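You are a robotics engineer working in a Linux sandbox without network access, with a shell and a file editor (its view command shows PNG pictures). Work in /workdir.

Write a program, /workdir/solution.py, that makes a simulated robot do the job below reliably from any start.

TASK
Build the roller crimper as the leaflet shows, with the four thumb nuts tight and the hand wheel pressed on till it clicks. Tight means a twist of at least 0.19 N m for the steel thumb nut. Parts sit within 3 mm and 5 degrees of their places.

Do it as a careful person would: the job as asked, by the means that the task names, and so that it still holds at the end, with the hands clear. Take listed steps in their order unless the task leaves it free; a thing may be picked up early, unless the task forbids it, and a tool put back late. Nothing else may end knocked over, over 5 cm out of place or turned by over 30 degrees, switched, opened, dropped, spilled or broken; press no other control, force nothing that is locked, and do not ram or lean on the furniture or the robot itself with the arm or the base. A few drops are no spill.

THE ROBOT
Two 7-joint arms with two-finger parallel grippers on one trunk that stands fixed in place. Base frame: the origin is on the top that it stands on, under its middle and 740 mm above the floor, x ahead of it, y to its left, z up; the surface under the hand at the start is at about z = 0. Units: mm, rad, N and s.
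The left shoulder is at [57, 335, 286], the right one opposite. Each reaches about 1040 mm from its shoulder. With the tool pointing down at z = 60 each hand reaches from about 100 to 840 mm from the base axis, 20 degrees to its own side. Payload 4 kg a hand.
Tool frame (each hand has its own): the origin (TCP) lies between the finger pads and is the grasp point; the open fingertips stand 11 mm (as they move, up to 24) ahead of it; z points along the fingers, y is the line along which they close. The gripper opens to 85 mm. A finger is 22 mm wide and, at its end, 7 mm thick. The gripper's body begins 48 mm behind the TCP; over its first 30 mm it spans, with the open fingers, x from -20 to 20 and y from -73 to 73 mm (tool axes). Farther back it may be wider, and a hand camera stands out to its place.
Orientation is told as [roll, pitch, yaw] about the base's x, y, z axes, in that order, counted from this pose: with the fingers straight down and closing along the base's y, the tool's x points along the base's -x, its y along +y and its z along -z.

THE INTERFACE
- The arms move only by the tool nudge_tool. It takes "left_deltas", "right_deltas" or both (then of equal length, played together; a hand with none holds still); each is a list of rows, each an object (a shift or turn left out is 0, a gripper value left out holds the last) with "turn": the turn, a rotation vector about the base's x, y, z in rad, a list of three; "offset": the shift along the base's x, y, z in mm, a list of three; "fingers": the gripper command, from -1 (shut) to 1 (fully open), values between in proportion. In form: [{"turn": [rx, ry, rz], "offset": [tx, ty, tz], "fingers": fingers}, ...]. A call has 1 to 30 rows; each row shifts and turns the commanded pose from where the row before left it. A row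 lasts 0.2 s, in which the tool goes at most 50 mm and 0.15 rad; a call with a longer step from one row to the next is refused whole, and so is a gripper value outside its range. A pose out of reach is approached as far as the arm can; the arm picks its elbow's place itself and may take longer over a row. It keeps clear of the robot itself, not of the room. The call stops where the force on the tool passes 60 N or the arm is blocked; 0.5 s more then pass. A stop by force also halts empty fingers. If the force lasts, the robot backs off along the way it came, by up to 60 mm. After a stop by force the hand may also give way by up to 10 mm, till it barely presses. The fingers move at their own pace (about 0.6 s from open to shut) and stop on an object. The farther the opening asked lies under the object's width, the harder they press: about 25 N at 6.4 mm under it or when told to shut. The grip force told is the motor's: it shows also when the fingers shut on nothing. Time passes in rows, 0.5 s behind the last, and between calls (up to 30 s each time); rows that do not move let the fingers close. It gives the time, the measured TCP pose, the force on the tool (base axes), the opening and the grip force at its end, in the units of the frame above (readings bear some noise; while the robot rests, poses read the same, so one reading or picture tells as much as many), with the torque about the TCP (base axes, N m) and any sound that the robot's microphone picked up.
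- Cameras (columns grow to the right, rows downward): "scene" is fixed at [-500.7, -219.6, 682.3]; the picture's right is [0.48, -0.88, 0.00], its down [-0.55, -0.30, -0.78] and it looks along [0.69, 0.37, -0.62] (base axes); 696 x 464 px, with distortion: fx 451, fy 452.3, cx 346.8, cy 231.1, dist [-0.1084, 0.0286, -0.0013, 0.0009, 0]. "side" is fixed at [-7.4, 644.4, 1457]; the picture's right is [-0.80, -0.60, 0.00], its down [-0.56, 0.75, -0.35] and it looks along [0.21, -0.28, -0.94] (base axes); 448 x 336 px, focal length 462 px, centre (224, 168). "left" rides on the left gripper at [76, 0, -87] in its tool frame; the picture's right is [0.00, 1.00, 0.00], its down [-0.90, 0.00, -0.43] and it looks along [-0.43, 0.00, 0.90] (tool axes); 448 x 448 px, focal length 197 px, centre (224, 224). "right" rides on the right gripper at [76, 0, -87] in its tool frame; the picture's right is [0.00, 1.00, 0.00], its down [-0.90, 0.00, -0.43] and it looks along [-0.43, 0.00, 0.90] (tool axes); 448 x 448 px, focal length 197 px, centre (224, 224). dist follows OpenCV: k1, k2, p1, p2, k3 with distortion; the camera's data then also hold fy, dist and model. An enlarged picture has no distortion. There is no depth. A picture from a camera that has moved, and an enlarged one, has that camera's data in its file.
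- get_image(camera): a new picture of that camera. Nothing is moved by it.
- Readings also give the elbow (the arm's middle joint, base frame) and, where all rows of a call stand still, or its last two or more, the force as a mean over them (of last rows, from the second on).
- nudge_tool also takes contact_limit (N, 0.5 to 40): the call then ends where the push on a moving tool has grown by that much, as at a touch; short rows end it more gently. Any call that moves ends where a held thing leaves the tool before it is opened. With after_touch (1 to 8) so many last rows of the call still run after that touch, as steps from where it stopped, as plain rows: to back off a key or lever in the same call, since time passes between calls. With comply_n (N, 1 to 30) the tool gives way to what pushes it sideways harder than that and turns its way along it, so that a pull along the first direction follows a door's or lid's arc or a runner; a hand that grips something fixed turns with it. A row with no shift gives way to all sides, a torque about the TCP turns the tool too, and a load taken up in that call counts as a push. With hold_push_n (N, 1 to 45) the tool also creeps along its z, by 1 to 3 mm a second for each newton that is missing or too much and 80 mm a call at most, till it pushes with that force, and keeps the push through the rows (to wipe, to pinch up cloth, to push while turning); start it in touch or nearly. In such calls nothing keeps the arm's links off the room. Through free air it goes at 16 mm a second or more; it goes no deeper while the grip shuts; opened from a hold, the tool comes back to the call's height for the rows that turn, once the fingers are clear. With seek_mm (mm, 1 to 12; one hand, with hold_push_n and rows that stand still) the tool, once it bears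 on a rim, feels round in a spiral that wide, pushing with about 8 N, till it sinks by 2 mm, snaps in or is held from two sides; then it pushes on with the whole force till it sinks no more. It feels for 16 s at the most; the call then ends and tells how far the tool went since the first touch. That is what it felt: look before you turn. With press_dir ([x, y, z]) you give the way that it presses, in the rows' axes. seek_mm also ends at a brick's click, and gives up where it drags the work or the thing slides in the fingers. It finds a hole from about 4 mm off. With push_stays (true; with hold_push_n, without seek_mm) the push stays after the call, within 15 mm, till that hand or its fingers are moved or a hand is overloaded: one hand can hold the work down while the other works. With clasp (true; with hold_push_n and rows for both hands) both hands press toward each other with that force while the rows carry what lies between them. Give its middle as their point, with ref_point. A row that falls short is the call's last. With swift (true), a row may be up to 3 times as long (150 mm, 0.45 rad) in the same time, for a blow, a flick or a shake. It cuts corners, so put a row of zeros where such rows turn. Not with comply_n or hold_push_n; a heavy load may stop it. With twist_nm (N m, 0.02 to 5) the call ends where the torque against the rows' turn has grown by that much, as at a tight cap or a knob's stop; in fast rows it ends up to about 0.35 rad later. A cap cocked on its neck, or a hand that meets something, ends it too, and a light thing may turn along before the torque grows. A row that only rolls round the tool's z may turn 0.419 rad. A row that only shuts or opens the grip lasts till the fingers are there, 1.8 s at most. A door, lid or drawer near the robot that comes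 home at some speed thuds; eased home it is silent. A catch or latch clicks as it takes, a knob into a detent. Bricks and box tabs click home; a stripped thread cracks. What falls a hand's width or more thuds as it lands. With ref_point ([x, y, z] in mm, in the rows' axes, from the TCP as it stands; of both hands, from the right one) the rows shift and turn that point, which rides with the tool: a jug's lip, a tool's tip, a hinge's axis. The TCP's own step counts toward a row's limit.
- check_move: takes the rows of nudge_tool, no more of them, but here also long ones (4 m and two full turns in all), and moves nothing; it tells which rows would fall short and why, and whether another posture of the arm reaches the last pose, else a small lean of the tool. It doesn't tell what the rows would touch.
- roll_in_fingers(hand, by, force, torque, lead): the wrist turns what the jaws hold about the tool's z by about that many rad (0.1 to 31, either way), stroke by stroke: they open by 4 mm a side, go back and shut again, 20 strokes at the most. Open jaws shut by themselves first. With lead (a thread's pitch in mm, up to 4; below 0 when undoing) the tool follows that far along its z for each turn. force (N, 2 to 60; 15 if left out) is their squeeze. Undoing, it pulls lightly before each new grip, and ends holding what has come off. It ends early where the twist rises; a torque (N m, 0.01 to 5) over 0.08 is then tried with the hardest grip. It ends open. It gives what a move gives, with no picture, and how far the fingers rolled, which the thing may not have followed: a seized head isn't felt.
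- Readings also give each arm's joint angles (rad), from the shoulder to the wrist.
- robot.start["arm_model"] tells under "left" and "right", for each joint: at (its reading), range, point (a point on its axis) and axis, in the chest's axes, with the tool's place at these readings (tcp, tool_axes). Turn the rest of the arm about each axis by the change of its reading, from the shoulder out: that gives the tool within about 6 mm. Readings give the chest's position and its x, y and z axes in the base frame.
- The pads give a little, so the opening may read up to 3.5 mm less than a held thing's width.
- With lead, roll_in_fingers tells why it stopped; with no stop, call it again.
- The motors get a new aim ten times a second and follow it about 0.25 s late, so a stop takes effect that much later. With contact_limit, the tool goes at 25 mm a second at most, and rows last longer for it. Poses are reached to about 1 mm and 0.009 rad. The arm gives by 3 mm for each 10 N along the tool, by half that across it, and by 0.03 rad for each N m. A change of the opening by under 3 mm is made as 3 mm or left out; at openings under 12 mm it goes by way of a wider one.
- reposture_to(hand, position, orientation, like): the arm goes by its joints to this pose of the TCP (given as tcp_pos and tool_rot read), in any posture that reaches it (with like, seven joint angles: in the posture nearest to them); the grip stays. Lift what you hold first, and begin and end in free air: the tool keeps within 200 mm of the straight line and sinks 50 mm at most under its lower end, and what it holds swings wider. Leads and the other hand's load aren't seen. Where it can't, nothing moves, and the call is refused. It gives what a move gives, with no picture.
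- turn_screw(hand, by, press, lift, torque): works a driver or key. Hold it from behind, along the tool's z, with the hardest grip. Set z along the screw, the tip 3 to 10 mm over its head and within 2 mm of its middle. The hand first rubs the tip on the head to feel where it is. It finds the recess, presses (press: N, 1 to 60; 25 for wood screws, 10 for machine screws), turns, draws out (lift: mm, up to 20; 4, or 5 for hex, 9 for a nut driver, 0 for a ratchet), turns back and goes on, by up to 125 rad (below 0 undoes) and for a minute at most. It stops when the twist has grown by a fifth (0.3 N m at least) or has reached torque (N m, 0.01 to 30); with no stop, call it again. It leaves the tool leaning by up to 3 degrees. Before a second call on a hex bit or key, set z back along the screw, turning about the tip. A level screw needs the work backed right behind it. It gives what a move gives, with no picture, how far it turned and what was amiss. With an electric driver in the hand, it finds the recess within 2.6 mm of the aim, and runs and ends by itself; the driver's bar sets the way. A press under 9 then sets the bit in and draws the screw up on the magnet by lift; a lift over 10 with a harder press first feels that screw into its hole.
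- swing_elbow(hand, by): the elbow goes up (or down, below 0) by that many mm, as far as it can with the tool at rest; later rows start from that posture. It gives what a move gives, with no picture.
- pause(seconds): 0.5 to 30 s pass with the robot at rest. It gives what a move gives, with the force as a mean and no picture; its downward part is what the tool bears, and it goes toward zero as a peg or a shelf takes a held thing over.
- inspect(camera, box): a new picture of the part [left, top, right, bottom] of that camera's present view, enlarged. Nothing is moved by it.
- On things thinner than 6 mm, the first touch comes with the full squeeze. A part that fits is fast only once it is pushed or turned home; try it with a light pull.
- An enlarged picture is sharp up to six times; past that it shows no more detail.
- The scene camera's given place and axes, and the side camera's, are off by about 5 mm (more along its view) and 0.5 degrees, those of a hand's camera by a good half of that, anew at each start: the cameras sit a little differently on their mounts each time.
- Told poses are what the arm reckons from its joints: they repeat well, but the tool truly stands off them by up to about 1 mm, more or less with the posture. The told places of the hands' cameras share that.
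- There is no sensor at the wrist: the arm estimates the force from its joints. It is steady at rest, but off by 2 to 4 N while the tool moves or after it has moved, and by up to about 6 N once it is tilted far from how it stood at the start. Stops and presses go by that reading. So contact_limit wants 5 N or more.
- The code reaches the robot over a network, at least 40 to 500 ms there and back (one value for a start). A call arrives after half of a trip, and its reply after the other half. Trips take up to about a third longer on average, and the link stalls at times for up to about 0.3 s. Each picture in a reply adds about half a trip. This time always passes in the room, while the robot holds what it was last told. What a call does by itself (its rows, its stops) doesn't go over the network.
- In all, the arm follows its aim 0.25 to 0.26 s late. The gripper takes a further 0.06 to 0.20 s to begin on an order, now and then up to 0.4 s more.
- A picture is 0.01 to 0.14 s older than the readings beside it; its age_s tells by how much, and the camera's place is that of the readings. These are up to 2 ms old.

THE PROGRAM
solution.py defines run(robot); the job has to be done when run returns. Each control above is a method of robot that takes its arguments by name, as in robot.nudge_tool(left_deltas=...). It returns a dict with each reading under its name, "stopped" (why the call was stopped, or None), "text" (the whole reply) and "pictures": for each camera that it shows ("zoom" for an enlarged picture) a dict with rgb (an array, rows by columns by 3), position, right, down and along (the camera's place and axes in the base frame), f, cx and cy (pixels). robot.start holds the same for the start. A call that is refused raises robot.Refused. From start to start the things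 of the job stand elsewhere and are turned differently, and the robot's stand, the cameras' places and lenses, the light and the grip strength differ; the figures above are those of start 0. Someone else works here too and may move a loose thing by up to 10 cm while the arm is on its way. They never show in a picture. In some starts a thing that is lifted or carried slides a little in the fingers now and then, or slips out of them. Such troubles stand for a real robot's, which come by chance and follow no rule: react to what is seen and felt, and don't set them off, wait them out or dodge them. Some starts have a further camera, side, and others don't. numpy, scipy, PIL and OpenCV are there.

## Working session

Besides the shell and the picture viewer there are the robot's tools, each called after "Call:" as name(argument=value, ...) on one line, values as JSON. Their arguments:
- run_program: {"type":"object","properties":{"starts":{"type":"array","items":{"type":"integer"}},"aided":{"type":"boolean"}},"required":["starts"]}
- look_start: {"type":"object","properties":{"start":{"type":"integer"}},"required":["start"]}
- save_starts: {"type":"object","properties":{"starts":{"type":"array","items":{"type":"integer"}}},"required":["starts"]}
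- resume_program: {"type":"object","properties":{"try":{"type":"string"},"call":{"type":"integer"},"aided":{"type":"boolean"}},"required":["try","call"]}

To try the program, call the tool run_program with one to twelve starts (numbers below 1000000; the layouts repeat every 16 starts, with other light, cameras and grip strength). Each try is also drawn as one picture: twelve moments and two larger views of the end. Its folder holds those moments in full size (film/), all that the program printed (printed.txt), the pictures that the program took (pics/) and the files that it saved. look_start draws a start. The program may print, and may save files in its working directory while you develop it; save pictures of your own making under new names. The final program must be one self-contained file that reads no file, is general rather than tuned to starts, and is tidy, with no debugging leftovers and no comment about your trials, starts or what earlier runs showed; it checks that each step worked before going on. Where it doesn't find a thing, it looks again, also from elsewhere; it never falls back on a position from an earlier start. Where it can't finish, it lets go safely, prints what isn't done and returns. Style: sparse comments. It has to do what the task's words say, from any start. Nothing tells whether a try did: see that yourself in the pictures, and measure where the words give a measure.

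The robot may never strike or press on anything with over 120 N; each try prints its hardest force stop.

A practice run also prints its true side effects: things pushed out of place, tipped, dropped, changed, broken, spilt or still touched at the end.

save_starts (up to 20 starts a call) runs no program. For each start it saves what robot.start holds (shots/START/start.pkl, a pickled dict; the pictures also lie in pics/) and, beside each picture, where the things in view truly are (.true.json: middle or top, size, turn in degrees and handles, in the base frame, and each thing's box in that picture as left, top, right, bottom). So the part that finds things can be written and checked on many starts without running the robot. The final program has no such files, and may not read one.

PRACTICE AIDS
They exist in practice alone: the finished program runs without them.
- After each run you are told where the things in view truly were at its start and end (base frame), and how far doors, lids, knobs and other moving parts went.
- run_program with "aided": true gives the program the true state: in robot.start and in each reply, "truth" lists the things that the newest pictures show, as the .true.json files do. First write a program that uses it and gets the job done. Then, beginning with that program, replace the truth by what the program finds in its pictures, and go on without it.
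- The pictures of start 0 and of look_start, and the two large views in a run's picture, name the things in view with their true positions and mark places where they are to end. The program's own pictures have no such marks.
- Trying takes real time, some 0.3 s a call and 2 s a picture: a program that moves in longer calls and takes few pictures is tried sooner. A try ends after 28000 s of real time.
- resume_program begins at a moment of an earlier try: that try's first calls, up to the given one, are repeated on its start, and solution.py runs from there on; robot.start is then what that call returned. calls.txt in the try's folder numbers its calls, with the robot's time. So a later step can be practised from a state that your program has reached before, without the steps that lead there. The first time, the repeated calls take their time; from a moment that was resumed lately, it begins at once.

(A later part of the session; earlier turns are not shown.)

```bash
cd /workdir && wc -l src/*.py tmp/sim.py && cat build.sh resume.sh && cat src/10_base.py src/20_parts.py
```

```text
  219 src/10_base.py
  104 src/20_parts.py
  270 src/30_vision.py
  147 src/40_find.py
  148 src/50_arm.py
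  129 src/60_bench.py
   60 src/65_survey.py
  228 src/70_handle.py
  185 src/80_job.py
   81 tmp/sim.py
 1571 total
#!/bin/bash
# usage: build.sh [dev files appended]
cd /workdir; cat src/*.py "$@" > solution.py; python3 -c "compile(open('solution.py').read(),'s','exec')" && wc -l solution.py
#!/bin/bash
# usage: resume.sh run call devfile   -> embeds saved state
cd /workdir; python3 - "$1" "$2" > tmp/_state.py <<'EOP'
import pickle,sys
print("\nCALL = %s\nSTATE = pickle.loads(bytes.fromhex('%s'))"%(sys.argv[2],pickle.dumps(pickle.load(open(f'runs/{sys.argv[1]}/states.pkl','rb'))[int(sys.argv[2])]).hex()))
EOP
./build.sh tmp/dbg.py tmp/_state.py "$3"
"""Builds the roller crimper of the leaflet with two arms and their hand cameras.

Poses are 4 x 4 matrices in mm. The plate's frame has its origin on the table under the middle of
the four studs, x toward the hand wheel's end and y toward the leaflet.
"""
import itertools
from dataclasses import dataclass
from functools import cached_property

import cv2
import numpy as np
from scipy.sparse.csgraph import dijkstra
from scipy.spatial.transform import Rotation

inv = np.linalg.inv
norm = np.linalg.norm
EX, EY, EZ = np.eye(3)


class Trouble(Exception):
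    """A step did not work."""


class Dropped(Trouble):
    """The held part has left the fingers."""


# ---------------------------------------------------------------- geometry

def pose(p=(0, 0, 0), R=np.eye(3)):
    T = np.eye(4)
    T[:3, :3], T[:3, 3] = R, p
    return T


def shift(x=0., y=0., z=0.):
    return pose((x, y, z))


def turn(vector):
    return pose(R=cv2.Rodrigues(np.array(vector, float))[0])


def twist(x):
    return pose(x[:3]) @ turn(x[3:])


def rotvec(T):
    return Rotation.from_matrix(T[:3, :3]).as_rotvec()


def heading(T):
    return np.arctan2(T[1, 0], T[0, 0])


def carry(T, points):
    return np.asarray(points, float) @ T[:3, :3].T + T[:3, 3]


def unit(v):
    return v / np.maximum(norm(v, axis=-1, keepdims=True), 1e-9)


def ramp(v, low, high):
    return np.clip((v - low) / (high - low), 0, 1)


def gap(A, B):
    """Distance and angle between two poses."""
    return norm(A[:3, 3] - B[:3, 3]), norm(rotvec(A @ inv(B)))


def blend(A, B, k):
    R = turn(k * rotvec(B @ inv(A)))[:3, :3] @ A[:3, :3]
    return pose(A[:3, 3] + k * (B[:3, 3] - A[:3, 3]), R)


def grid(*axes):
    return np.stack(np.meshgrid(*axes, indexing='ij'), -1).reshape(-1, len(axes)).astype(float)


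# A solid is (pose, half sizes, radius of the edges along its z): a box or a cylinder.

def box(centre, half, radius=0.):
    return pose(centre), np.array(half, float), radius


def rod(a, b, radius):
    a, b = np.array(a, float), np.array(b, float)
    z = unit(b - a)
    x = unit(np.cross(EY if abs(z[1]) < .9 else EX, z))
    T = pose((a + b) / 2, np.column_stack([x, np.cross(z, x), z]))
    return T, np.array([radius, radius, norm(b - a) / 2]), radius


def moved(T, solids):
    return [(T @ S, half, radius) for S, half, radius in solids]


def distance(solids, points):
    """Signed distance from each point to the nearest solid."""
    nearest = np.full(len(points), 1e3)
    for T, half, radius in solids:
        q = np.abs((points - T[:3, 3]) @ T[:3, :3]) - half
        x, y, z = q[:, 0] + radius, q[:, 1] + radius, q[:, 2]
        side = np.hypot(np.maximum(x, 0), np.maximum(y, 0)) + np.minimum(np.maximum(x, y), 0) - radius
        d = np.hypot(np.maximum(side, 0), np.maximum(z, 0)) + np.minimum(np.maximum(side, z), 0)
        nearest = np.minimum(nearest, d)
    return nearest


def hidden(solids, eye, points, grow=0.):
    """Which points have a solid between them and the eye."""
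    out = np.zeros(len(points), bool)
    for T, half, radius in solids:
        o, d = (eye - T[:3, 3]) @ T[:3, :3], (points - eye) @ T[:3, :3] + 1e-9
        a, b = (-half - grow - o) / d, (half + grow - o) / d
        near, far = np.minimum(a, b), np.maximum(a, b)
        near, far = np.maximum(near.max(1), 0), np.minimum(far.min(1), 1)
        hit = near < far
        if radius:
            k = np.clip(-(d[:, :2] @ o[:2]) / (d[:, :2] ** 2).sum(1), near, far)
            hit &= norm(o[:2] + k[:, None] * d[:, :2], axis=1) < radius + grow
        out |= hit
    return out


def hull_points(solid, grow=0.):
    T, half, radius = solid
    if not radius:
        return carry(T, grid(*[(-h, h) for h in half + grow]))
    angles, r, h = np.arange(16) * np.pi / 8, radius + grow, half[2] + grow
    return carry(T, [(r * np.cos(a), r * np.sin(a), z) for a in angles for z in (-h, h)])


def beads(solids):
    """Spheres (x, y, z, r) that fill the solids."""
    out = []
    for T, half, radius in solids:
        r = radius if radius and half[2] > radius / 3 else min(half.min(), 14)
        spans = np.maximum(half - r, 0)
        points = grid(*[np.linspace(-s, s, int(np.ceil(2 * s / max(r, 6) - .15)) + 1) if s > 1 else [0]
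                        for s in spans])
        out.append(np.c_[carry(T, points), np.full(len(points), r)])
    return np.vstack(out) if out else np.zeros((0, 4))


# ---------------------------------------------------------------- the robot's build

DOWN = pose(R=np.diag([-1., 1, -1]))
UPPER_ARM, FOREARM, WRIST = 420.8, 314.3, 309.5
SHOULDERS = {'left': np.array([60, 330, 285.8]), 'right': np.array([60, -330, 285.8])}
JOINT_SIGNS = {'left': np.array([-1, 1, 1, 1, 1, 1, 1]), 'right': np.array([1, 1, -1, 1, -1, 1, -1])}
JOINT_LIMITS = np.array([2.95, 2.1, 3, 2.47, 2, 1.98, 2.8])
LENS = pose((76.4, 0, -86.8), np.column_stack([EY, unit(np.array([-.9028, 0, -.43])),
                                               unit(np.array([-.43, 0, .9028]))]))
FOCAL, PIXELS = 196.6, 448
POST = [rod((0, 0, 0), (0, 0, 92), 49), box((-18, 0, 101), (96, 31, 14)), rod((-82, 0, 88), (-82, 0, 128), 33),
        rod((0, 0, 110), (-170, 0, 730), 19), rod((-168, 0, 720), (-168, 0, 890), 23),
        box((-130, 0, 850), (70, 110, 65))]


def column(side):
    x, y, z = SHOULDERS[side]
    return [rod((x, y, 0), (x, y, z + 45), 47), box((x - 40, y, 45), (18, 30, 45))]


def fingertip(width):
    """How far the fingertips stand ahead of the TCP."""
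    return np.interp(width, [0, 17, 30, 42, 53, 64, 75, 85], [24, 24.3, 23.6, 22.4, 20.6, 18.1, 14.8, 11])


def fingers(width):
    tip, w = fingertip(width), width / 2
    solids = [box((0, 0, -76), (20, 42, 28))]
    for s in (-1, 1):
        solids += [box((0, s * (w + 3.5), tip - 19), (11, 3.5, 19)), box((0, s * (w + 8), tip - 25), (9, 5.5, 19)),
                   box((0, s * (w + 16), tip - 52), (14, 16, 11)),
                   box((0, s * (46 + .13 * width), -68), (14, 19, 24))]
        root, end = np.array([0, 13.2 * s, -77.5]), np.array([0, s * (w + 7.7), tip - 44.5])
        solids.append((pose((root + end) / 2, np.column_stack([EX, np.cross(unit(end - root), EX), unit(end - root)])),
                       np.array([19.5, 6, norm(end - root) / 2 + 6]), 0))
    return solids


def gripper(width):
    return fingers(width) + [
        rod((0, 0, -102), (0, 0, -178), 38), box((-42, 0, -101), (13, 13, 19)), box((80, 0, -99), (19, 14, 19)),
        box((52, 0, -114), (16, 9, 9)), rod((0, 0, -140), (0, 0, -355), 46), box((52, 0, -172), (28, 46, 24))]


def joints(side, T):
    """Joint angles for a tool pose with the elbow up, or None out of reach."""
    w = T[:3, 3] - WRIST * T[:3, 2] - SHOULDERS[side]
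    bend = (w @ w - UPPER_ARM ** 2 - FOREARM ** 2) / (2 * UPPER_ARM * FOREARM)
    if abs(bend) > .95:
        return None
    q1, q4 = np.arctan2(w[1], w[0]), np.arccos(bend)
    q2 = np.arctan2(norm(w[:2]), w[2]) - np.arctan2(FOREARM * np.sin(q4), UPPER_ARM + FOREARM * bend)
    M = inv(turn(q1 * EZ) @ turn((q2 + q4) * EY)) @ T
    s = 1 if M[0, 2] >= 0 else -1
    return np.array([q1, q2, 0, q4, np.arctan2(s * M[1, 2], s * M[0, 2]), s * np.arccos(np.clip(M[2, 2], -1, 1)),
                     np.arctan2(-s * M[2, 1], s * M[2, 0])])


def in_reach(q):
    return q is not None and (np.abs(q) <= JOINT_LIMITS).all()


def chain(side, q):
    """Elbow and tool pose at these joint angles."""
    A = pose(SHOULDERS[side]) @ turn(q[0] * EZ) @ turn(q[1] * EY) @ turn(q[2] * EZ) @ shift(z=UPPER_ARM)
    B = A @ turn(q[3] * EY) @ shift(z=FOREARM) @ turn(q[4] * EZ) @ turn(q[5] * EY)
    return A[:3, 3], B @ turn((q[6] + np.pi) * EZ) @ shift(z=WRIST)


def links(side, elbow, T):
    wrist = T[:3, 3] - WRIST * T[:3, 2]
    return [rod(SHOULDERS[side], elbow + 45 * unit(elbow - SHOULDERS[side]), 55), rod(elbow, wrist, 50)]


# ---------------------------------------------------------------- the kit

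PLATE_TOP, STUD_TOP, PIN_TOP, STUB_END = 10., 122., 24., 156.
STUDS = [(x, y) for x in (-122, 122) for y in (-25, 25)]
PINS = [(-70, -54), (70, -54), (-50, 45), (50, 45)]
PLATE = [box((0, 0, PLATE_TOP / 2), (145, 75, PLATE_TOP / 2))] + \
        [rod((x, y, 0), (x, y, STUD_TOP), 3) for x, y in STUDS] + [rod((x, y, 0), (x, y, PIN_TOP), 3) for x, y in PINS]
LEAFLET_SIZE, LEAFLET_SLOPE = (420, 297), np.radians(60)


@dataclass(frozen=True)
class Kind:
    """A kind of part, about its middle: x is the length or the lying axis, z is up as it is fitted.

    rest is the height of its middle as it is laid out; bite is how far the fingertips go below its top.
    """
    name: str
    count: int
    form: str
    size: tuple
    colour: str
    rest: float
    bite: float
    holes: tuple = ()
    bore: float = 3.6

    @property
    def half(self):
        return np.array(self.size) / 2

    def solids(self):
        x, y, z = self.half
        if self.form == 'bar':
            return [box((0, 0, 0), self.half)]
        if self.form == 'ring':
            return [rod((0, 0, -z), (0, 0, z), x)]
        return [rod((a, 0, 0), (b, 0, 0), r) for a, b, r in self.sections()]

    def symmetries(self):
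        count = 18 if self.form == 'ring' else 1 if self is DRIVE or self is WHEEL else 2
        return [turn(2 * np.pi * i / count * EZ) for i in range(count)]

    def yaws(self):
        """The ways in which the fingers can close on it."""
        count = 24 if self.form == 'ring' else 4 if self.form == 'bar' and self.size[0] <= 70 else 2
        return 2 * np.pi * np.arange(count) / count

    def outline(self, eye):
        return part_outline(self, eye)

    def sections(self):
        x, y, _ = self.half
        if self.form == 'wheel':
            return [(-x, x, y)]
        shaft = [(x, 136, 5), (136, 145, 8), (145, STUB_END, 5)] if self.colour == 'gold' else [(x, 136, 5)]
        return [(-x, x, y), (-136, -x, 5)] + shaft


LOWER = Kind('lower bearing block', 2, 'bar', (70, 18, 26), 'black', 13, 12.5, (-25, 25))
DOUBLE = Kind('double bearing block', 2, 'bar', (70, 18, 30), 'white', 15, 11.5, (-25, 25))
CAP = Kind('bearing cap', 2, 'bar', (70, 18, 28), 'red', 14, 10.5, (-25, 25))
TABLE = Kind('feed table', 1, 'bar', (200, 36, 40), 'wood', 20, 12, (-70, 70), 4.4)
STOP = Kind('depth stop', 1, 'bar', (160, 18, 52), 'blue', 26, 16, (-50, 50), 4.6)
BUSH = Kind('spring bush', 4, 'ring', (16, 16, 16), 'yellow', 8, 13, (0,))
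NUT = Kind('thumb nut', 4, 'ring', (25, 25, 14), 'steel', 7, 11.5, (0,), 3.3)
PLAIN = Kind('plain roller', 1, 'roller', (220, 30.5, 30.5), 'steel', 23.3, 23)
DRIVE = Kind('drive roller', 1, 'roller', (220, 30.5, 30.5), 'gold', 23.3, 23)
WHEEL = Kind('hand wheel', 1, 'wheel', (23, 46.2, 46.2), 'black', 30.3, 33)
KINDS = [DRIVE, PLAIN, TABLE, STOP, WHEEL, DOUBLE, LOWER, CAP, NUT, BUSH]


@dataclass(eq=False)
class Part:
    kind: Kind
    pose: np.ndarray
    score: float = 1.

    def solids(self):
        return moved(self.pose, self.kind.solids())

    def cradle(self):
        half = (60, 22, 7) if self.kind.form == 'roller' else (19, 25, 7)
        return moved(self.pose, [box((0, 0, 7 - self.kind.rest), half)])[0]

    def overlaps(self, other):
        if gap(self.pose, other.pose)[0] > self.kind.half[0] + other.kind.half[0] + 20:
            return False
        spheres = beads(other.solids()[:1])
        return (distance(self.solids()[:1], spheres[:, :3]) - spheres[:, 3]).min() < -1


def span(kind, yaw):
    """The part's width between fingers that close at this yaw."""
    return kind.size[0] if kind.form == 'bar' and abs(np.sin(yaw)) > .5 else kind.size[1]


def hold(kind, yaw, tilt=0.):
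    """The tool's pose in the part's frame; a tilt is about the line along which the fingers close."""
    slide = 8 * np.sin(tilt)
    drop = 8 * np.cos(tilt) + (11 - abs(slide)) * abs(np.sin(tilt))
    return shift(z=kind.half[2] - kind.bite + drop) @ turn(yaw * EZ) @ DOWN @ turn(tilt * EY) @ \
        shift(x=slide, z=8 - fingertip(span(kind, yaw)))
```

```bash
cd /workdir && cat src/50_arm.py src/60_bench.py
```

```text
# ---------------------------------------------------------------- one arm

class Arm:
    """pose is where the tool is, aim is where it was last told to be."""

    def __init__(self, robot, side):
        self.robot, self.side = robot, side
        self.mount = np.eye(4)
        self.part, self.grasp, self.span = None, None, 0
        self.read(robot.start)
        self.aim = self.pose

    def read(self, reply):
        def value(name):
            return np.array(reply[f'{self.side}_{name}'], float)
        self.pose = pose(value('tcp_pos'), Rotation.from_euler('xyz', value('tool_rot')).as_matrix()) @ DOWN
        self.q, self.elbow = value('joint angles') * JOINT_SIGNS[self.side], value('elbow')
        self.width, self.force = float(value('grip_width')), value('wrist_force')
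        self.reply = reply

    def use(self, control, **arguments):
        self.read(getattr(self.robot, control)(hand=self.side, **arguments))
        self.aim = self.pose

    def rows(self, poses):
        return [{'offset': (B[:3, 3] - A[:3, 3]).tolist(), 'turn': rotvec(B @ inv(A)).tolist()}
                for A, B in zip([self.aim, *poses], poses)]

    def play(self, poses, width=None, **options):
        """Runs through these poses; False if the arm was stopped on the way."""
        for i in range(0, len(poses), 30):
            rows = self.rows(poses[i:i + 30])
            if width is not None:
                rows[0]['fingers'] = float(np.clip(width / 42.5 - 1, -1, 1))
            self.read(self.robot.nudge_tool(**{f'{self.side}_deltas': rows}, **options))
            self.aim = poses[i + len(rows) - 1]
            if self.reply['stopped']:
                self.aim = self.pose
                tell(self, 'STOP')  #dbg
                if self.part and self.width < self.span - 5:
                    raise Dropped(f'the {self.part.kind.name} slipped out of the fingers')
                return False
        apart, angle = gap(self.aim, self.pose)
        if apart > 3 or angle > .03 or 'hold_push_n' in options:
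            self.aim = self.pose
        return True

    def line(self, goal, step=30., rest=0, **options):
        apart, angle = gap(self.aim, goal)
        n = int(max(apart / step, angle / min(.12, step / 100))) + 1
        return self.play([blend(self.aim, goal, (i + 1) / n) for i in range(n)] + [goal] * rest, **options)

    def settle(self, goal):
        """Brings the tool itself to a pose, whatever load has been bending the arm."""
        for _ in range(4):
            if gap(self.pose, goal)[0] > .7:
                self.aim = pose(self.pose[:3, 3], self.aim[:3, :3])
                self.line(pose(goal[:3, 3], self.aim[:3, :3]), 2)

    def push(self, force, direction, rows=6, **options):
        self.play([self.aim] * rows, hold_push_n=force, press_dir=list(map(float, direction)), **options)

    def grip(self, width):
        self.play([self.aim], width)

    def solids(self, own_camera=False):
        load = moved(self.grasp, self.part.kind.solids()) if self.part else []
        if own_camera:
            return moved(self.pose, fingers(self.width) + load)
        return moved(self.pose, gripper(self.width) + load) + links(self.side, self.elbow, self.pose)

    def picture(self, points=None):
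        """A picture of the hand's camera, enlarged to just hold these points."""
        if points is None:
            return self.robot.get_image(camera=self.side)['pictures'][self.side]
        local = carry(inv(self.pose @ LENS @ self.mount), points)
        uv = np.clip(PIXELS / 2 + FOCAL * local[:, :2] / np.maximum(local[:, 2:], 1), 0, PIXELS)
        half = np.clip(np.ptp(uv, axis=0).max() / 2, 38, PIXELS / 2)
        middle = np.clip((uv.min(0) + uv.max(0)) / 2, half, PIXELS - half)
        frame = [int(round(c)) for c in np.r_[middle - half, middle + half]]
        return self.robot.inspect(camera=self.side, box=frame)['pictures']['zoom']


def clearance(side, postures, shape, obstacles):
    """The least gap between the obstacles and the arm in these postures; shape holds the hand's beads."""
    spheres, k = [], np.linspace(0, 1, 8)[:, None]
    for q in postures:
        elbow, T = chain(side, q)
        wrist = T[:3, 3] - WRIST * T[:3, 2]
        arm = np.r_[elbow + .6 * k * (SHOULDERS[side] - elbow), elbow + k * (wrist - elbow)]
        spheres += [np.c_[carry(T, shape[:, :3]), shape[:, 3]], np.c_[arm, np.r_[75 - 20 * k, 75 - 27 * k]]]
    spheres = np.vstack(spheres)
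    return (distance(obstacles, spheres[:, :3]) - spheres[:, 3]).min()


def route(side, start, goal, shape, obstacles, margin=22):
    """Tool poses, a row apart, of a free way between two poses; None if there is none."""
    ends = [joints(side, start), joints(side, goal)]
    if ends[0] is None or not in_reach(ends[1]):
        return None
    room = [min(clearance(side, [q], shape, obstacles) - 3, margin) for q in ends]
    poses = [shift(z=rise) @ T @ shift(z=-back) for T in (start, goal)
             for rise, back in ((50, 0), (110, 0), (190, 0), (280, 0), (0, 80), (60, 80), (0, 160))]
    nodes = ends + [q for q in (joints(side, T) for T in poses) if in_reach(q)]
    dice, low, high = np.random.default_rng(0), np.minimum(*ends), np.maximum(*ends)
    for _ in range(60):
        q = dice.uniform(low, high)
        out = turn((q[0] + dice.normal(0, .3)) * EZ) @ shift(dice.uniform(250, 600), 0, dice.uniform(180, 450))
        via = joints(side, shift(*SHOULDERS[side][:2]) @ out @ turn((np.pi - q[6]) * EZ) @ DOWN)
        if in_reach(via):
            nodes.append(via)
    nodes, levers = np.array(nodes), np.array([450, 450, 0, 350, 300, 300, 150])
    lengths = norm((nodes[:, None] - nodes) * levers, axis=2) + 40
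    free = set()

    def between(i, j, step):
        return np.linspace(nodes[i], nodes[j], int(lengths[i, j] / step) + 2)[1:]

    for _ in range(400):
        before = dijkstra(lengths, indices=0, return_predecessors=True)[1]
        if before[1] < 0:
            break
        path = [1]
        while path[0]:
            path.insert(0, before[path[0]])
        for i, j in zip(path, path[1:]):
            need = min([margin] + [room[k] for k in (i, j) if k < 2])
            if (i, j) in free or clearance(side, between(i, j, 25), shape, obstacles) >= need:
                free.add((i, j))
            elif j > 1 and clearance(side, [nodes[j]], shape, obstacles) < min(room):
                lengths[j, :] = lengths[:, j] = 0
                break
            else:
                lengths[i, j] = lengths[j, i] = 0
                break
        else:
            rows = [start]
            for i, j in zip(path, path[1:]):
                fine = [chain(side, q)[1] for q in between(i, j, 6)]
                for T, after in zip(fine, fine[1:]):
                    apart, angle = gap(rows[-1], after)
                    if apart > 42 or angle > .135:
                        rows.append(T)
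                rows += [fine[-1]] * 2
            return rows[1:]
    return None


# ---------------------------------------------------------------- moving about the bench

def perch(side, azimuth, radius=310, height=340, roll=0.):
    out = turn(azimuth * EZ) @ shift(radius, 0, height)
    return shift(*SHOULDERS[side][:2]) @ out @ turn((np.pi + roll) * EZ) @ DOWN


def facing(side, point, roll=0.):
    """The tool upright at a point, its camera turned by roll from the side away from the arm's base."""
    x, y = (point - SHOULDERS[side])[:2]
    return perch(side, np.arctan2(y, x), np.hypot(x, y), point[2], roll)


class Bench:
    """What is known about the table, and how the arms get about on it."""
    HEADROOM = box((0, 0, -50), (2000, 2000, 105))

    def __init__(self, robot):
        self.robot = robot
        self.arms = [Arm(robot, side) for side in SHOULDERS]
        self.tints = {}
        self.plate, self.edges = None, None
        self.fixtures, self.walls = POST + column('left') + column('right'), []
        self.loose, self.fitted = [], []
        self.perches = {}

    def other(self, arm):
        return self.arms[arm is self.arms[0]]

    def scenery(self, but=None):
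        parts = [solid for part in self.loose + self.fitted if part is not but for solid in part.solids()]
        return self.fixtures + parts + ([] if self.plate is None else moved(self.plate, PLATE))

    def view(self, camera, picture):
        blind = list(self.fixtures)
        for arm in self.arms:
            blind += arm.solids(own_camera=arm.side == camera)
        blind = [s for s in blind if distance([s], np.array([picture['position']]))[0] > 0]
        if camera not in self.tints:
            self.tints[camera] = table_tint([picture])
        mounts = {arm.side: arm.mount for arm in self.arms}
        return View(picture, self.tints[camera], mounts.get(camera, np.eye(4)), blind)

    def look(self, arm, points=None):
        return self.view(arm.side, arm.picture(points))

    def shape(self, arm):
        return beads(gripper(arm.width) + (moved(arm.grasp, arm.part.kind.solids()) if arm.part else []))

    def room(self, arm, poses, width, obstacles):
        postures = [joints(arm.side, T) for T in poses]
        if not all(map(in_reach, postures)):
            return -np.inf
        return clearance(arm.side, postures, beads(gripper(width)), obstacles + self.walls)

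    def way(self, arm, goal, alone=False):
        obstacles = self.scenery() + self.walls + [self.HEADROOM] + ([] if alone else self.other(arm).solids())
        return route(arm.side, arm.aim, goal, self.shape(arm), obstacles)

    def follow(self, arm, rows, width=None):
        if not arm.play(rows, width) or gap(arm.pose, rows[-1])[0] > 8:
            raise Trouble(f'the {arm.side} arm was held up on its way')
        if norm(arm.elbow - chain(arm.side, joints(arm.side, rows[-1]))[0]) > 80:
            arm.use('swing_elbow', by=150)

    def travel(self, arm, goal, width=None, then=()):
        """Goes to a pose by a free way; the other arm makes room for that and for the poses in then."""
        rows = self.way(arm, goal, alone=True)
        if rows:
            self.park(self.other(arm), self.reaching(arm, [*rows[::4], goal, *then]))
            rows = self.way(arm, goal)
        if not rows:
            raise Trouble(f'the {arm.side} arm finds no free way')
        self.follow(arm, rows, width)

    def park(self, arm, busy):
        """Takes an idle arm well away from the solids in busy."""
        def room(T):
            return clearance(arm.side, [joints(arm.side, T)], shape, busy)

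        shape = beads(gripper(85))
        here = room(arm.pose) if joints(arm.side, arm.pose) is not None else 0
        if here < 110:
            options = [(.05 * gap(T, arm.pose)[0] - min(room(T), 200), T) for T in self.perches[arm.side]]
            for _, T in sorted(options, key=lambda option: option[0])[:6]:
                rows = room(T) > here + 10 and self.way(arm, T)
                if rows:
                    return self.follow(arm, rows)

    def raise_elbow(self, arm):
        """Brings the arm into the plain elbow-up posture that the planning assumes."""
        arm.line(shift(z=max(390 - arm.pose[2, 3], 0)) @ arm.aim, 45)
        x, y = (arm.pose[:3, 3] - SHOULDERS[arm.side])[:2]
        T = perch(arm.side, np.arctan2(y, x), 340, 390)
        arm.use('reposture_to', position=T[:3, 3].tolist(),
                orientation=Rotation.from_matrix((T @ DOWN)[:3, :3]).as_euler('xyz').tolist(),
                like=(joints(arm.side, T) * JOINT_SIGNS[arm.side]).tolist())

    def reaching(self, arm, poses):
        """The solids of this arm at these tool poses."""
        return [solid for T in poses if joints(arm.side, T) is not None for solid in
                moved(T, gripper(40)) + links(arm.side, chain(arm.side, joints(arm.side, T))[0], T)]

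    def get_bearings(self):
        views = [self.view(camera, picture) for camera, picture in self.robot.start['pictures'].items()]
        self.plate = find_plate(views)
        leaflet = find_leaflet(views, self.plate)
        self.edges = low, high = find_table(views, self.plate)
        self.fixtures += leaflet_solids(leaflet)
        self.walls = moved(self.plate, [box((0, high[1] + 500, 0), (2000, 500, 2000)),
                                        box((low[0] - 600, 0, 0), (500, 2000, 2000)),
                                        box((high[0] + 600, 0, 0), (500, 2000, 2000)),
                                        box((0, low[1] - 650, 0), (2000, 500, 2000))])
        for arm in self.arms:
            self.raise_elbow(arm)
            perches = [perch(arm.side, a, radius) for a in np.arange(-2.7, 2.8, .3) for radius in (280, 460)]
            self.perches[arm.side] = [T for T in perches if self.room(arm, [T], 85, self.scenery()) > 35]
        return views

    def calibrate(self, arm):
        above = carry(self.plate, (0, -10, 205))
        corners, views = carry(self.plate, grid((-150, 150), (-80, 80), [PLATE_TOP])), []
        for roll in (-1.7, 0, 1.7):
            self.travel(arm, facing(arm.side, above, roll), 85)
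            views.append(self.look(arm, corners))
        self.plate, arm.mount, share = calibrate(views, self.plate)
        return share
```

```bash
cd /workdir && cat src/70_handle.py
```

```text
# ---------------------------------------------------------------- taking and setting down

def strain(side, T):
    """How awkward a tool pose is for the arm; infinite out of reach."""
    q = joints(side, T)
    if not in_reach(q) or q[5] < .2:
        return np.inf
    return .2 * abs(q[6]) + 2 * max(abs(q[6]) - 1.5, 0) + 3 * max(q[3] - 2.25, .7 - q[3], 0) + max(abs(q[4]) - 1, 0)


def lean(T):
    return np.arccos(np.clip(abs(T[2, 2]), 0, 1))


def squared(grasp, ideal):
    """A part's pose in the tool's frame after the closing fingers have centred it and squared it to them."""
    return pose(grasp[:3, 3] * [1, 0, 1], (turn(rotvec(grasp @ inv(ideal)) * EY) @ ideal)[:3, :3])


@dataclass
class Plan:
    cost: float
    arm: Arm
    part: Part
    grasp: np.ndarray
    span: float
    opening: float = 85
    direct: bool = False

    @property
    def tool(self):
        return self.part.pose @ self.grasp

    @property
    def hover(self):
        return self.tool @ shift(z=-(125 if self.part.kind.size[0] > 100 else 82) / np.cos(lean(self.tool)))


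class Handling(Survey):
    """Picks parts up and knows how they lie in the hand."""

    def __init__(self, robot):
        super().__init__(robot)
        self.mishaps = []

    def delivery(self, arm, kind, grasp, width, seats, least=.3):
        """The easiest way to bring a part, held so, to one of the seats: (cost, seat, spin) or None."""
        options, least = [], least + 4.5 * (kind is WHEEL)
        for seat, spin in itertools.product(seats, kind.symmetries()):
            T = self.plate @ seat @ spin @ grasp
            cost = strain(arm.side, T) + 3 * lean(T)
            if kind is NUT:
                cost += strain(arm.side, facing(arm.side, T[:3, 3]))
            if cost < np.inf and lean(T) < .65:
                options.append((cost, seat, spin, T))
        for cost, seat, spin, T in sorted(options, key=lambda option: option[0])[:12]:
            poses = [shift(z=rise) @ T for rise in (0, 20, 45, STUD_TOP + 45 - seat[2, 3])]
            if self.room(arm, poses, width + 6, self.scenery()) > least:
                return cost, seat, spin
        return None

    def plan(self, part, seats):
        """The best way to pick a part up, or None; one that cannot go straight to a seat costs more."""
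        kind, options, best = part.kind, [], None
        for arm, yaw, tilt in itertools.product(self.arms, kind.yaws(), (0, .2, -.2, .4, -.4, .6, -.6, .8, -.8)):
            plan = Plan(0, arm, part, hold(kind, yaw, tilt), span(kind, yaw))
            plan.cost = strain(arm.side, plan.tool) + 3 * abs(tilt) + 2 * (plan.span > 60)
            if plan.cost + strain(arm.side, plan.hover) < np.inf:
                apart = [gap(T, plan.hover) for side, T in self.mishaps if side == arm.side]
                plan.cost += 4 * sum(mm < 30 and angle < .3 for mm, angle in apart)
                options.append(plan)
        others = self.scenery(but=part)
        for plan in sorted(options, key=lambda plan: plan.cost):
            if best and plan.cost > best.cost:
                break
            poses = [blend(plan.tool, plan.hover, k) for k in (0, .2, .5, 1)]
            if self.room(plan.arm, poses, plan.span, self.fixtures) < 10:
                continue
            for spare in (14, 8):
                plan.opening = min(plan.span + spare, 85)
                room = self.room(plan.arm, poses, plan.opening, others)
                if room > 6:
                    break
            spheres = beads(gripper(plan.opening))
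            if room < 2 or (carry(plan.tool, spheres[:, :3])[:, 2] - spheres[:, 3]).min() < 1:
                continue
            direct = plan.span < 60 and self.delivery(plan.arm, kind, plan.grasp, plan.span, seats)
            plan.cost += .3 * max(9 - room, 0) + (direct[0] if direct else 6)
            plan.direct = bool(direct)
            if (direct or kind.form in ('bar', 'ring')) and (not best or plan.cost < best.cost):
                best = plan
        return best

    def measure(self, arm, part):
        """A close look at a loose part; False if it is not where it was."""
        kind, margin = part.kind, 14 + .1 * part.kind.size[0]
        view = self.look(arm, np.vstack([hull_points(solid, margin) for solid in part.solids()]))
        found = matches(view, kind, part.pose[:3, 3], margin, .2)
        trace(self, 'measure', view, kind, part.pose, found and found[0][0])  #dbg
        if not found:
            return False
        yaws = np.arange(0, 2 * np.pi, .07) if kind is WHEEL else np.arange(-4, 5) * 2 / kind.size[0]
        yaws = [0] if kind.form == 'ring' else np.r_[yaws, yaws + np.pi] if kind is DRIVE else yaws
        poses = [T @ turn(yaw * EZ) for T in (found[0][1], part.pose) for yaw in yaws]
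        T = sweep(view, kind.outline, poses, grid(np.arange(-7, 8), np.arange(-7, 8), [0]), 1)[1]
        T, share = fit([view], kind.outline, T, [5, 5, .01, 1e-4, 1e-4, 1e-4 if kind.form == 'ring' else .08], 1.5)
        if pointing(view, kind, T) < 0 if kind in (DRIVE, WHEEL) else T[:3, 0] @ part.pose[:3, 0] < 0:
            T = T @ turn(np.pi * EZ)
        trace(self, 'fitted', view, kind, T, share, (inv(part.pose) @ T)[:2, 3])  #dbg
        if share < (.45 if found[0][0] > .5 else .6):
            return False
        part.pose, part.score = T, 1.
        return True

    def look_round(self, arm, kind, place):
        """Looks again for a part that is not where it was, first round that place."""
        view = self.look(arm)
        for part in self.loose:
            if view.sees(part.pose[None, :3, 3], 10)[0]:
                part.score = min(part.score, .5)
        self.note(view)
        trace(self, 'round', view, None, None, [(p.kind.name[:8], p.pose[:2, 3].round().tolist(), round(p.score, 2)) for p in self.loose if p.kind is kind])  #dbg
        self.search(.02 + np.exp(-(norm(self.cells - place, axis=1) / 150) ** 2), lambda: kind not in self.missing(.55))

    def take(self, plan):
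        """Picks a part up from just above it; False if that did not work."""
        arm, part = plan.arm, plan.part
        arm.line(blend(plan.tool, plan.hover, .55), width=plan.opening)
        arm.aim = arm.pose
        arm.line(plan.tool, 4, contact_limit=7)
        if gap(arm.pose, plan.tool)[0] < 3:
            arm.grip(0)
            tell(arm, 'shut')  #dbg
            if -4 < arm.width - plan.span < 2.5:
                self.loose.remove(part)
                arm.part, arm.span = part, plan.span
                arm.grasp = squared(inv(arm.pose) @ part.pose, inv(plan.grasp))
                if part.kind.form in ('roller', 'wheel'):
                    self.fixtures.append(part.cradle())
                arm.line(shift(z=12) @ arm.aim, 6)
                arm.line(plan.hover)
                return True
            arm.grip(plan.opening)
        arm.line(plan.hover)
        return False

    def in_hand(self, arm):
        """Measures how the part lies in the fingers; False if the picture does not tell."""
        part, kind, T = arm.part, arm.part.kind, arm.pose @ arm.grasp
        picture = arm.picture(np.vstack([hull_points(solid, 12) for solid in moved(T, kind.solids())]))
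        arm.part = None
        view, arm.part = self.view(arm.side, picture), part
        spin, axes = 1e-4 if kind.form == 'ring' else .015, arm.pose[:3, :3].T
        T = sweep(view, kind.outline, [T], grid(np.arange(-4, 4.1, .5), (-.7, 0, .7), [0]) @ axes, .7)[1]
        T, share = fit([view], kind.outline, T, [2, 2, .6, .005, .01, spin], 1.5)
        d = inv(arm.pose @ arm.grasp) @ T  #dbg
        trace(self, 'in hand', view, kind, T, share, d[:3, 3], 1000 * rotvec(d))  #dbg
        tilted = [arm.pose @ turn(a * min(2 / kind.size[0], .05) * EY) @ arm.grasp for a in range(-8, 9)]
        slid = sweep(view, kind.outline, tilted, grid(np.arange(-10, 11), [0], np.arange(-6, 11)) @ axes, 1)[1]
        slid, better = fit([view], kind.outline, slid, [2, 2, 2, .01, .03, spin], 1.5)
        d = inv(arm.pose @ arm.grasp) @ slid  #dbg
        trace(self, 'slid', view, kind, slid, better, d[:3, 3], 1000 * rotvec(d))  #dbg
        if better > share + .1:
            T, share = slid, better
        if share > .4:
            arm.grasp = inv(arm.pose) @ T
        return share > .4

    def fetch(self, kind, seats):
        """Returns an arm that holds a part of this kind."""
        for _ in range(8):
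            if not any(part.kind is kind for part in self.loose):
                self.search(np.ones(len(self.cells)), lambda: kind not in self.missing(.55))
            plans = list(filter(None, (self.plan(part, seats) for part in self.loose if part.kind is kind)))
            if not plans:
                self.loose = [part for part in self.loose if part.kind is not kind]
                raise Trouble(f'no {kind.name} is found within reach')
            plan = min(plans, key=lambda plan: plan.cost - 5 * min(plan.part.score, .8))
            arm, part = plan.arm, plan.part
            print('plan', kind.name, arm.side, part.pose[:2, 3].round(), round(plan.cost, 2), round(lean(plan.tool), 2), plan.opening, plan.direct)  #dbg
            self.mishaps.append((arm.side, plan.hover))
            self.travel(arm, plan.hover, plan.opening, [plan.tool])
            if self.measure(arm, part):
                apart, angle = gap(plan.hover, arm.pose)
                if apart > 8 or angle > .15:
                    self.mishaps.pop()
                    continue
                if self.take(plan):
                    self.mishaps.pop()
                    return arm
            self.loose.remove(part)
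            self.look_round(arm, kind, part.pose[:3, 3])
        raise Trouble(f'the {kind.name} could not be picked up')

    def free_places(self, arm):
        """Poses on the open table where this arm can set its part down, those handiest for both arms first."""
        def awkward(cell):
            return max(abs(norm((cell - shoulder)[:2]) - 400) for shoulder in SHOULDERS.values())

        kind, scenery = arm.part.kind, self.scenery()
        cells = self.cells[distance(scenery, self.cells) > 22 + kind.half[0]]
        cells = cells[distance(self.fixtures, cells + 90 * EZ) > 80]
        for cell in sorted(cells, key=lambda cell: awkward(cell) - min(distance(scenery, cell[None])[0], 110)):
            places = [shift(*cell[:2], kind.rest) @ turn(yaw * EZ) for yaw in np.arange(12) * np.pi / 6]
            place = min(places, key=lambda T: strain(arm.side, T @ inv(arm.grasp)))
            if self.room(arm, [shift(z=rise) @ place @ inv(arm.grasp) for rise in (0, 80)], arm.span + 10, scenery) > 12:
                yield place

    def set_down(self, arm, place):
        goal = place @ inv(arm.grasp)
        self.travel(arm, shift(z=80) @ goal, then=[goal])
        arm.line(shift(z=20) @ goal)
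        arm.line(shift(z=-10) @ goal, 3, contact_limit=6)
        part, arm.part = arm.part, None
        arm.grip(arm.span + 10)
        self.loose.append(Part(part.kind, place))
        arm.line(shift(z=80) @ goal)

    def pass_on(self, arm, seats):
        """Sets the part down where it can be taken afresh and brought to a seat."""
        for place in itertools.islice(self.free_places(arm), 0, 60, 2):
            plan = self.plan(Part(arm.part.kind, place), seats)
            if plan and plan.direct and self.way(arm, shift(z=80) @ place @ inv(arm.grasp), alone=True):
                print('pass on', place[:2, 3])  #dbg
                return self.set_down(arm, place)
        raise Trouble(f'there is no place to put the {arm.part.kind.name} down for a new grip')
```

```bash
cd /workdir && cat src/80_job.py src/65_survey.py
```

```text
# ---------------------------------------------------------------- the job

def leaflet_steps():
    """The kinds of part in the leaflet's order, each with its seats in the plate's frame."""
    def blocks(z):
        return [shift(x, 0, PLATE_TOP + z) @ turn(np.pi / 2 * EZ) for x in (-122, 122)]

    def rings(z):
        return [shift(x, y, PLATE_TOP + z) for x, y in STUDS]

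    return [(LOWER, blocks(13)), (PLAIN, [shift(z=PLATE_TOP + 26)]), (DOUBLE, blocks(41)),
            (DRIVE, [shift(z=PLATE_TOP + 56)]), (CAP, blocks(70)), (BUSH, rings(92)), (NUT, rings(107)),
            (WHEEL, [shift(156, 0, PLATE_TOP + 56)]), (TABLE, [shift(0, -54, PLATE_TOP + 20)]),
            (STOP, [shift(0, 45, PLATE_TOP + 26)])]


def entry(kind, seat):
    """How far above its seat a part is when it meets the studs, pins or grooves."""
    if kind.form == 'roller':
        return kind.half[1]
    return (PIN_TOP if kind in (TABLE, STOP) else STUD_TOP) - seat[2, 3] + kind.half[2]


class Job(Handling):

    def sight_plate(self, arm):
        """The plate's pose as this hand's camera sees it from where it is."""
        view = self.look(arm, carry(self.plate, grid((-150, 150), (-80, 80), [PLATE_TOP])))
        view.blind += [solid for part in self.fitted + self.loose for solid in part.solids()]
        T, share = fit([view], plate_outline, self.plate, [2, 2, .01, 1e-5, 1e-5, .01], 2.5)
        d = inv(self.plate) @ T  #dbg
        trace(self, 'plate', view, None, T, share, d[:2, 3], 1000 * rotvec(d)[2:])  #dbg
        return T if share > .5 else self.plate

    def insert(self, arm, target, height):
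        """Lowers the held part onto its target; height is where it must find its way in."""
        def left():
            return (inv(target) @ arm.pose @ arm.grasp)[2, 3]

        kind = arm.part.kind
        depth = height - 3.5 if kind is NUT else 1.5
        around = [(np.cos(a), np.sin(a)) for a in np.arange(0, 6.28, np.pi / 3)]
        tries = [(x, 0) for x in (0, 2, -2, 4, -4)] if kind.form == 'roller' else [(0, 0), *(1.6 * np.array(around))]
        for x, y in tries:
            goal = target @ shift(x, y) @ inv(arm.grasp) @ inv(arm.pose) @ arm.aim
            arm.line(shift(z=height + 4) @ goal, 10)
            arm.line(shift(z=height - 8 if kind is NUT else -1.5) @ goal, 2 if kind is NUT else 4, contact_limit=8)
            tell(arm, f'insert {x:.1f} {y:.1f} left {(inv(target) @ arm.pose @ arm.grasp)[:3, 3]}')  #dbg
            for limit in (12, 18):
                if depth < left() < height - 4:
                    arm.line(shift(z=-left() - 1) @ arm.aim, 3, contact_limit=limit)
                    tell(arm, f'  on {(inv(target) @ arm.pose @ arm.grasp)[:3, 3]}')  #dbg
            if depth < left() < height + 3:
                arm.push(7, -EZ)
                tell(arm, f'  push {(inv(target) @ arm.pose @ arm.grasp)[:3, 3]}')  #dbg
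            if left() < depth + .5:
                return
            if left() < height - 4:
                arm.line(shift(z=-left() - 1) @ arm.aim, 4, contact_limit=10)
                tell(arm, f'  on {(inv(target) @ arm.pose @ arm.grasp)[:3, 3]}')  #dbg
                if left() < 2:
                    return
            arm.line(shift(z=height + 4 - left()) @ arm.aim, 10)
        arm.line(shift(z=10) @ arm.aim, 10)
        raise Trouble(f'the {kind.name} does not go on')

    def tighten(self, arm, target):
        """Runs down a nut that sits on its stud, turns it as hard as the fingers can and tests it."""
        def roll(by, torque):
            nonlocal rolled
            arm.line(facing(arm.side, np.r_[target[:2, 3], max(high - rolled / (2 * np.pi), low)], -1.3))
            arm.use('roll_in_fingers', by=by, force=20, torque=torque, lead=1)
            rolled += arm.reply['fingers rolled']
            if arm.reply['stopped'] or by < 7: print(f'   rolled {rolled:.1f} left {arm.pose[2, 3] - low:.1f} q {arm.q}', torque, arm.reply['stopped'])  #dbg
            return 'torque' in (arm.reply['stopped'] or '')

        high, low, rolled = arm.pose[2, 3], (target @ inv(arm.grasp))[2, 3], 0
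        arm.part = None
        arm.grip(arm.span + 10)
        for _ in range(4):
            for _ in range(6 if rolled < 30 else 2):
                if roll(7.5, .3):
                    break
            roll(1.5, .45)
            if roll(1, .25) and rolled > 28:
                return
        raise Trouble('a thumb nut does not come tight')

    def press_on(self, arm, target):
        """Slides the wheel over the drive roller's stub and presses until it clicks."""
        def left():
            return (inv(target) @ arm.pose @ arm.grasp)[0, 3]

        out = target[:3, 0]
        goal = target @ inv(arm.grasp) @ inv(arm.pose) @ arm.aim
        arm.line(shift(*17 * out) @ goal, 10)
        arm.line(shift(*-3 * out) @ goal, 2, contact_limit=7)
        tell(arm, f'wheel {(inv(target) @ arm.pose @ arm.grasp)[:3, 3]}')  #dbg
        if left() > 6:
            arm.push(10, -out, seek_mm=5)
            tell(arm, f'seek {(inv(target) @ arm.pose @ arm.grasp)[:3, 3]}')  #dbg
        for force in (15, 22, 30, 38):
            if 'heard' in arm.reply['text'] or left() > 8:
                break
            arm.push(force, -out, 8)
            tell(arm, f'press {force} {(inv(target) @ arm.pose @ arm.grasp)[:3, 3]}')  #dbg
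        if 'heard' not in arm.reply['text'] or left() > 8:
            arm.line(shift(*(20 - left()) * out) @ arm.aim, 4)
            raise Trouble('the hand wheel does not click on')
        # The press has taken up the roller's end play.
        arm.settle(shift(*2.7 * out) @ arm.pose)
        tell(arm, f'settled {(inv(target) @ arm.pose @ arm.grasp)[:3, 3]}')  #dbg

    def confirm(self, arm, part):
        kind = part.kind
        view = self.look(arm, np.vstack([hull_points(solid, 12) for solid in part.solids()]))
        view.blind += [solid for other in self.fitted if other is not part for solid in other.solids()] + moved(self.plate, PLATE)
        T = sweep(view, kind.outline, [part.pose], grid(*[np.arange(-4, 5)] * 2, [0]), 1)[1]
        T, share = fit([view], kind.outline, T, [2, 2, 1, .01, .01, 1e-4 if kind.form == 'ring' else .02], 1.5)
        d = inv(part.pose) @ T  #dbg
        trace(self, 'confirm', view, kind, T, share, d[:3, 3], 1000 * rotvec(d))  #dbg

    def put(self, kind, seats):
        """Fits one part, or at least brings it nearer; a filled seat is taken off the list."""
        arm = next((arm for arm in self.arms if arm.part), None) or self.fetch(kind, seats)
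        way = self.delivery(arm, kind, inv(arm.grasp), arm.span, seats)
        if not way:
            return self.pass_on(arm, seats)
        _, seat, spin = way
        goal = self.plate @ seat @ spin @ inv(arm.grasp)
        height, top = entry(kind, seat), STUD_TOP + 28 - seat[2, 3] + kind.half[2]
        if kind is WHEEL:
            height, goal = -4, shift(*24 * self.plate[:3, 0]) @ goal
        self.travel(arm, shift(z=top) @ goal, then=[goal])
        arm.line(shift(z=height + 12) @ goal, 20, rest=1)
        self.in_hand(arm)
        if not self.delivery(arm, kind, inv(arm.grasp), arm.span, [seat], -2):
            arm.line(shift(z=top) @ goal, 20)
            return self.pass_on(arm, seats)
        target = self.sight_plate(arm) @ seat @ spin
        if kind is WHEEL:
            self.press_on(arm, target)
        else:
            self.insert(arm, target, height)
        seats[:] = [s for s in seats if s is not seat]
        self.fitted.append(Part(kind, self.plate @ seat))
        if kind is NUT:
            self.tighten(arm, target)
        else:
            arm.part = None
            arm.grip(arm.span + 8)
        arm.line(shift(z=top) @ arm.aim, 25)
        self.confirm(arm, self.fitted[-1])

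    def recover(self):
        """Takes the hands straight up, out from among the parts."""
        for arm in self.arms:
            if arm.part and arm.width < arm.span - 5:
                arm.part = None
            arm.aim = arm.pose
            if arm.pose[2, 3] < 180 and lean(arm.pose) < .3:
                arm.line(shift(z=200 - arm.pose[2, 3]) @ arm.aim, 15)

    def build(self, steps):
        for kind, seats in steps:
            for _ in range(len(seats) + 6):
                try:
                    if seats:
                        mark(self, kind.name)  #dbg
                        self.put(kind, seats)
                except (Trouble, self.robot.Refused) as trouble:
                    print(f'Trying again: {trouble}.')
                    self.recover()
            if seats:
                raise Trouble(f'the {kind.name} could not be fitted')

    def prepare(self):
        for view in self.get_bearings():
            self.note(view)
        for arm in self.arms:
            self.calibrate(arm)
        self.plan_lookouts()
        self.search(np.exp(-(norm(self.cells - self.plate[:3, 3], axis=1) / 600) ** 2), lambda: not self.missing())


class Survey(Bench):
    """Keeps track of where the loose parts lie."""

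    def __init__(self, robot):
        super().__init__(robot)
        self.cells, self.lookouts = None, []

    def open_table(self, points):
        local = carry(inv(self.plate), points)
        low, high = self.edges
        inside = ((local[:, :2] > low + 20) & (local[:, :2] < high - 30)).all(1)
        inside[inside] = distance(moved(self.plate, PLATE[:1]) + self.fixtures, points[inside] * [1, 1, 0]) > 3
        return inside

    def wanted(self, kind):
        elsewhere = self.fitted + [arm.part for arm in self.arms if arm.part]
        return kind.count - sum(part.kind is kind for part in elsewhere)

    def missing(self, score=.7):
        return [kind for kind in KINDS
                if sum(part.kind is kind and part.score > score for part in self.loose) < self.wanted(kind)]

    def note(self, view):
        """Adds what the view shows to the list of loose parts."""
        found = [Part(kind, T, score * ramp(view.scale(T[:3, 3]), -.6, .6))
                 for kind in KINDS if self.wanted(kind) for score, T in sightings(view, kind, self.open_table)]
        kept = []
        for part in sorted(self.loose + found, key=lambda part: -part.score):
            if sum(p.kind is part.kind for p in kept) < self.wanted(part.kind) and not any(map(part.overlaps, kept)):
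                kept.append(part)
        self.loose = kept

    def covers(self, camera, blind):
        local = carry(inv(camera), self.cells)
        seen = (np.abs(local[:, :2]).max(1) < 1.02 * local[:, 2]) & (local[:, 2] < 450)
        seen[seen] = ~hidden(blind, camera[:3, 3], self.cells[seen], 12)
        return seen

    def plan_lookouts(self):
        (x0, y0), (x1, y1) = self.edges
        cells = carry(self.plate, grid(np.arange(x0, x1, 25), np.arange(y0, y1, 25), [10]))
        self.cells = cells[self.open_table(cells)]
        for arm, azimuth, radius, roll in itertools.product(self.arms, np.arange(-2.8, 2.9, .4), (260, 400, 540),
                                                            (-1.2, 0, 1.2)):
            T = perch(arm.side, azimuth, radius, 230, roll)
            if self.room(arm, [T], 85, self.scenery()) > 30:
                self.lookouts.append((arm, T, self.covers(T @ LENS, self.fixtures + moved(T, fingers(85)))))

    def search(self, interest, done, views=16):
        """Looks at the table's cells, those of most interest first, until done() holds."""
        lookouts = [lookout for lookout in self.lookouts if not lookout[0].part]
        while views and lookouts and not done():
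            gains = [interest @ seen / (1500 + gap(T, arm.pose)[0]) for arm, T, seen in lookouts]
            arm, T, seen = lookouts.pop(int(np.argmax(gains)))
            if self.way(arm, T, alone=True):
                self.travel(arm, T, 85)
                self.note(self.look(arm))
                interest, views = np.where(seen, .15 * interest, interest), views - 1
```

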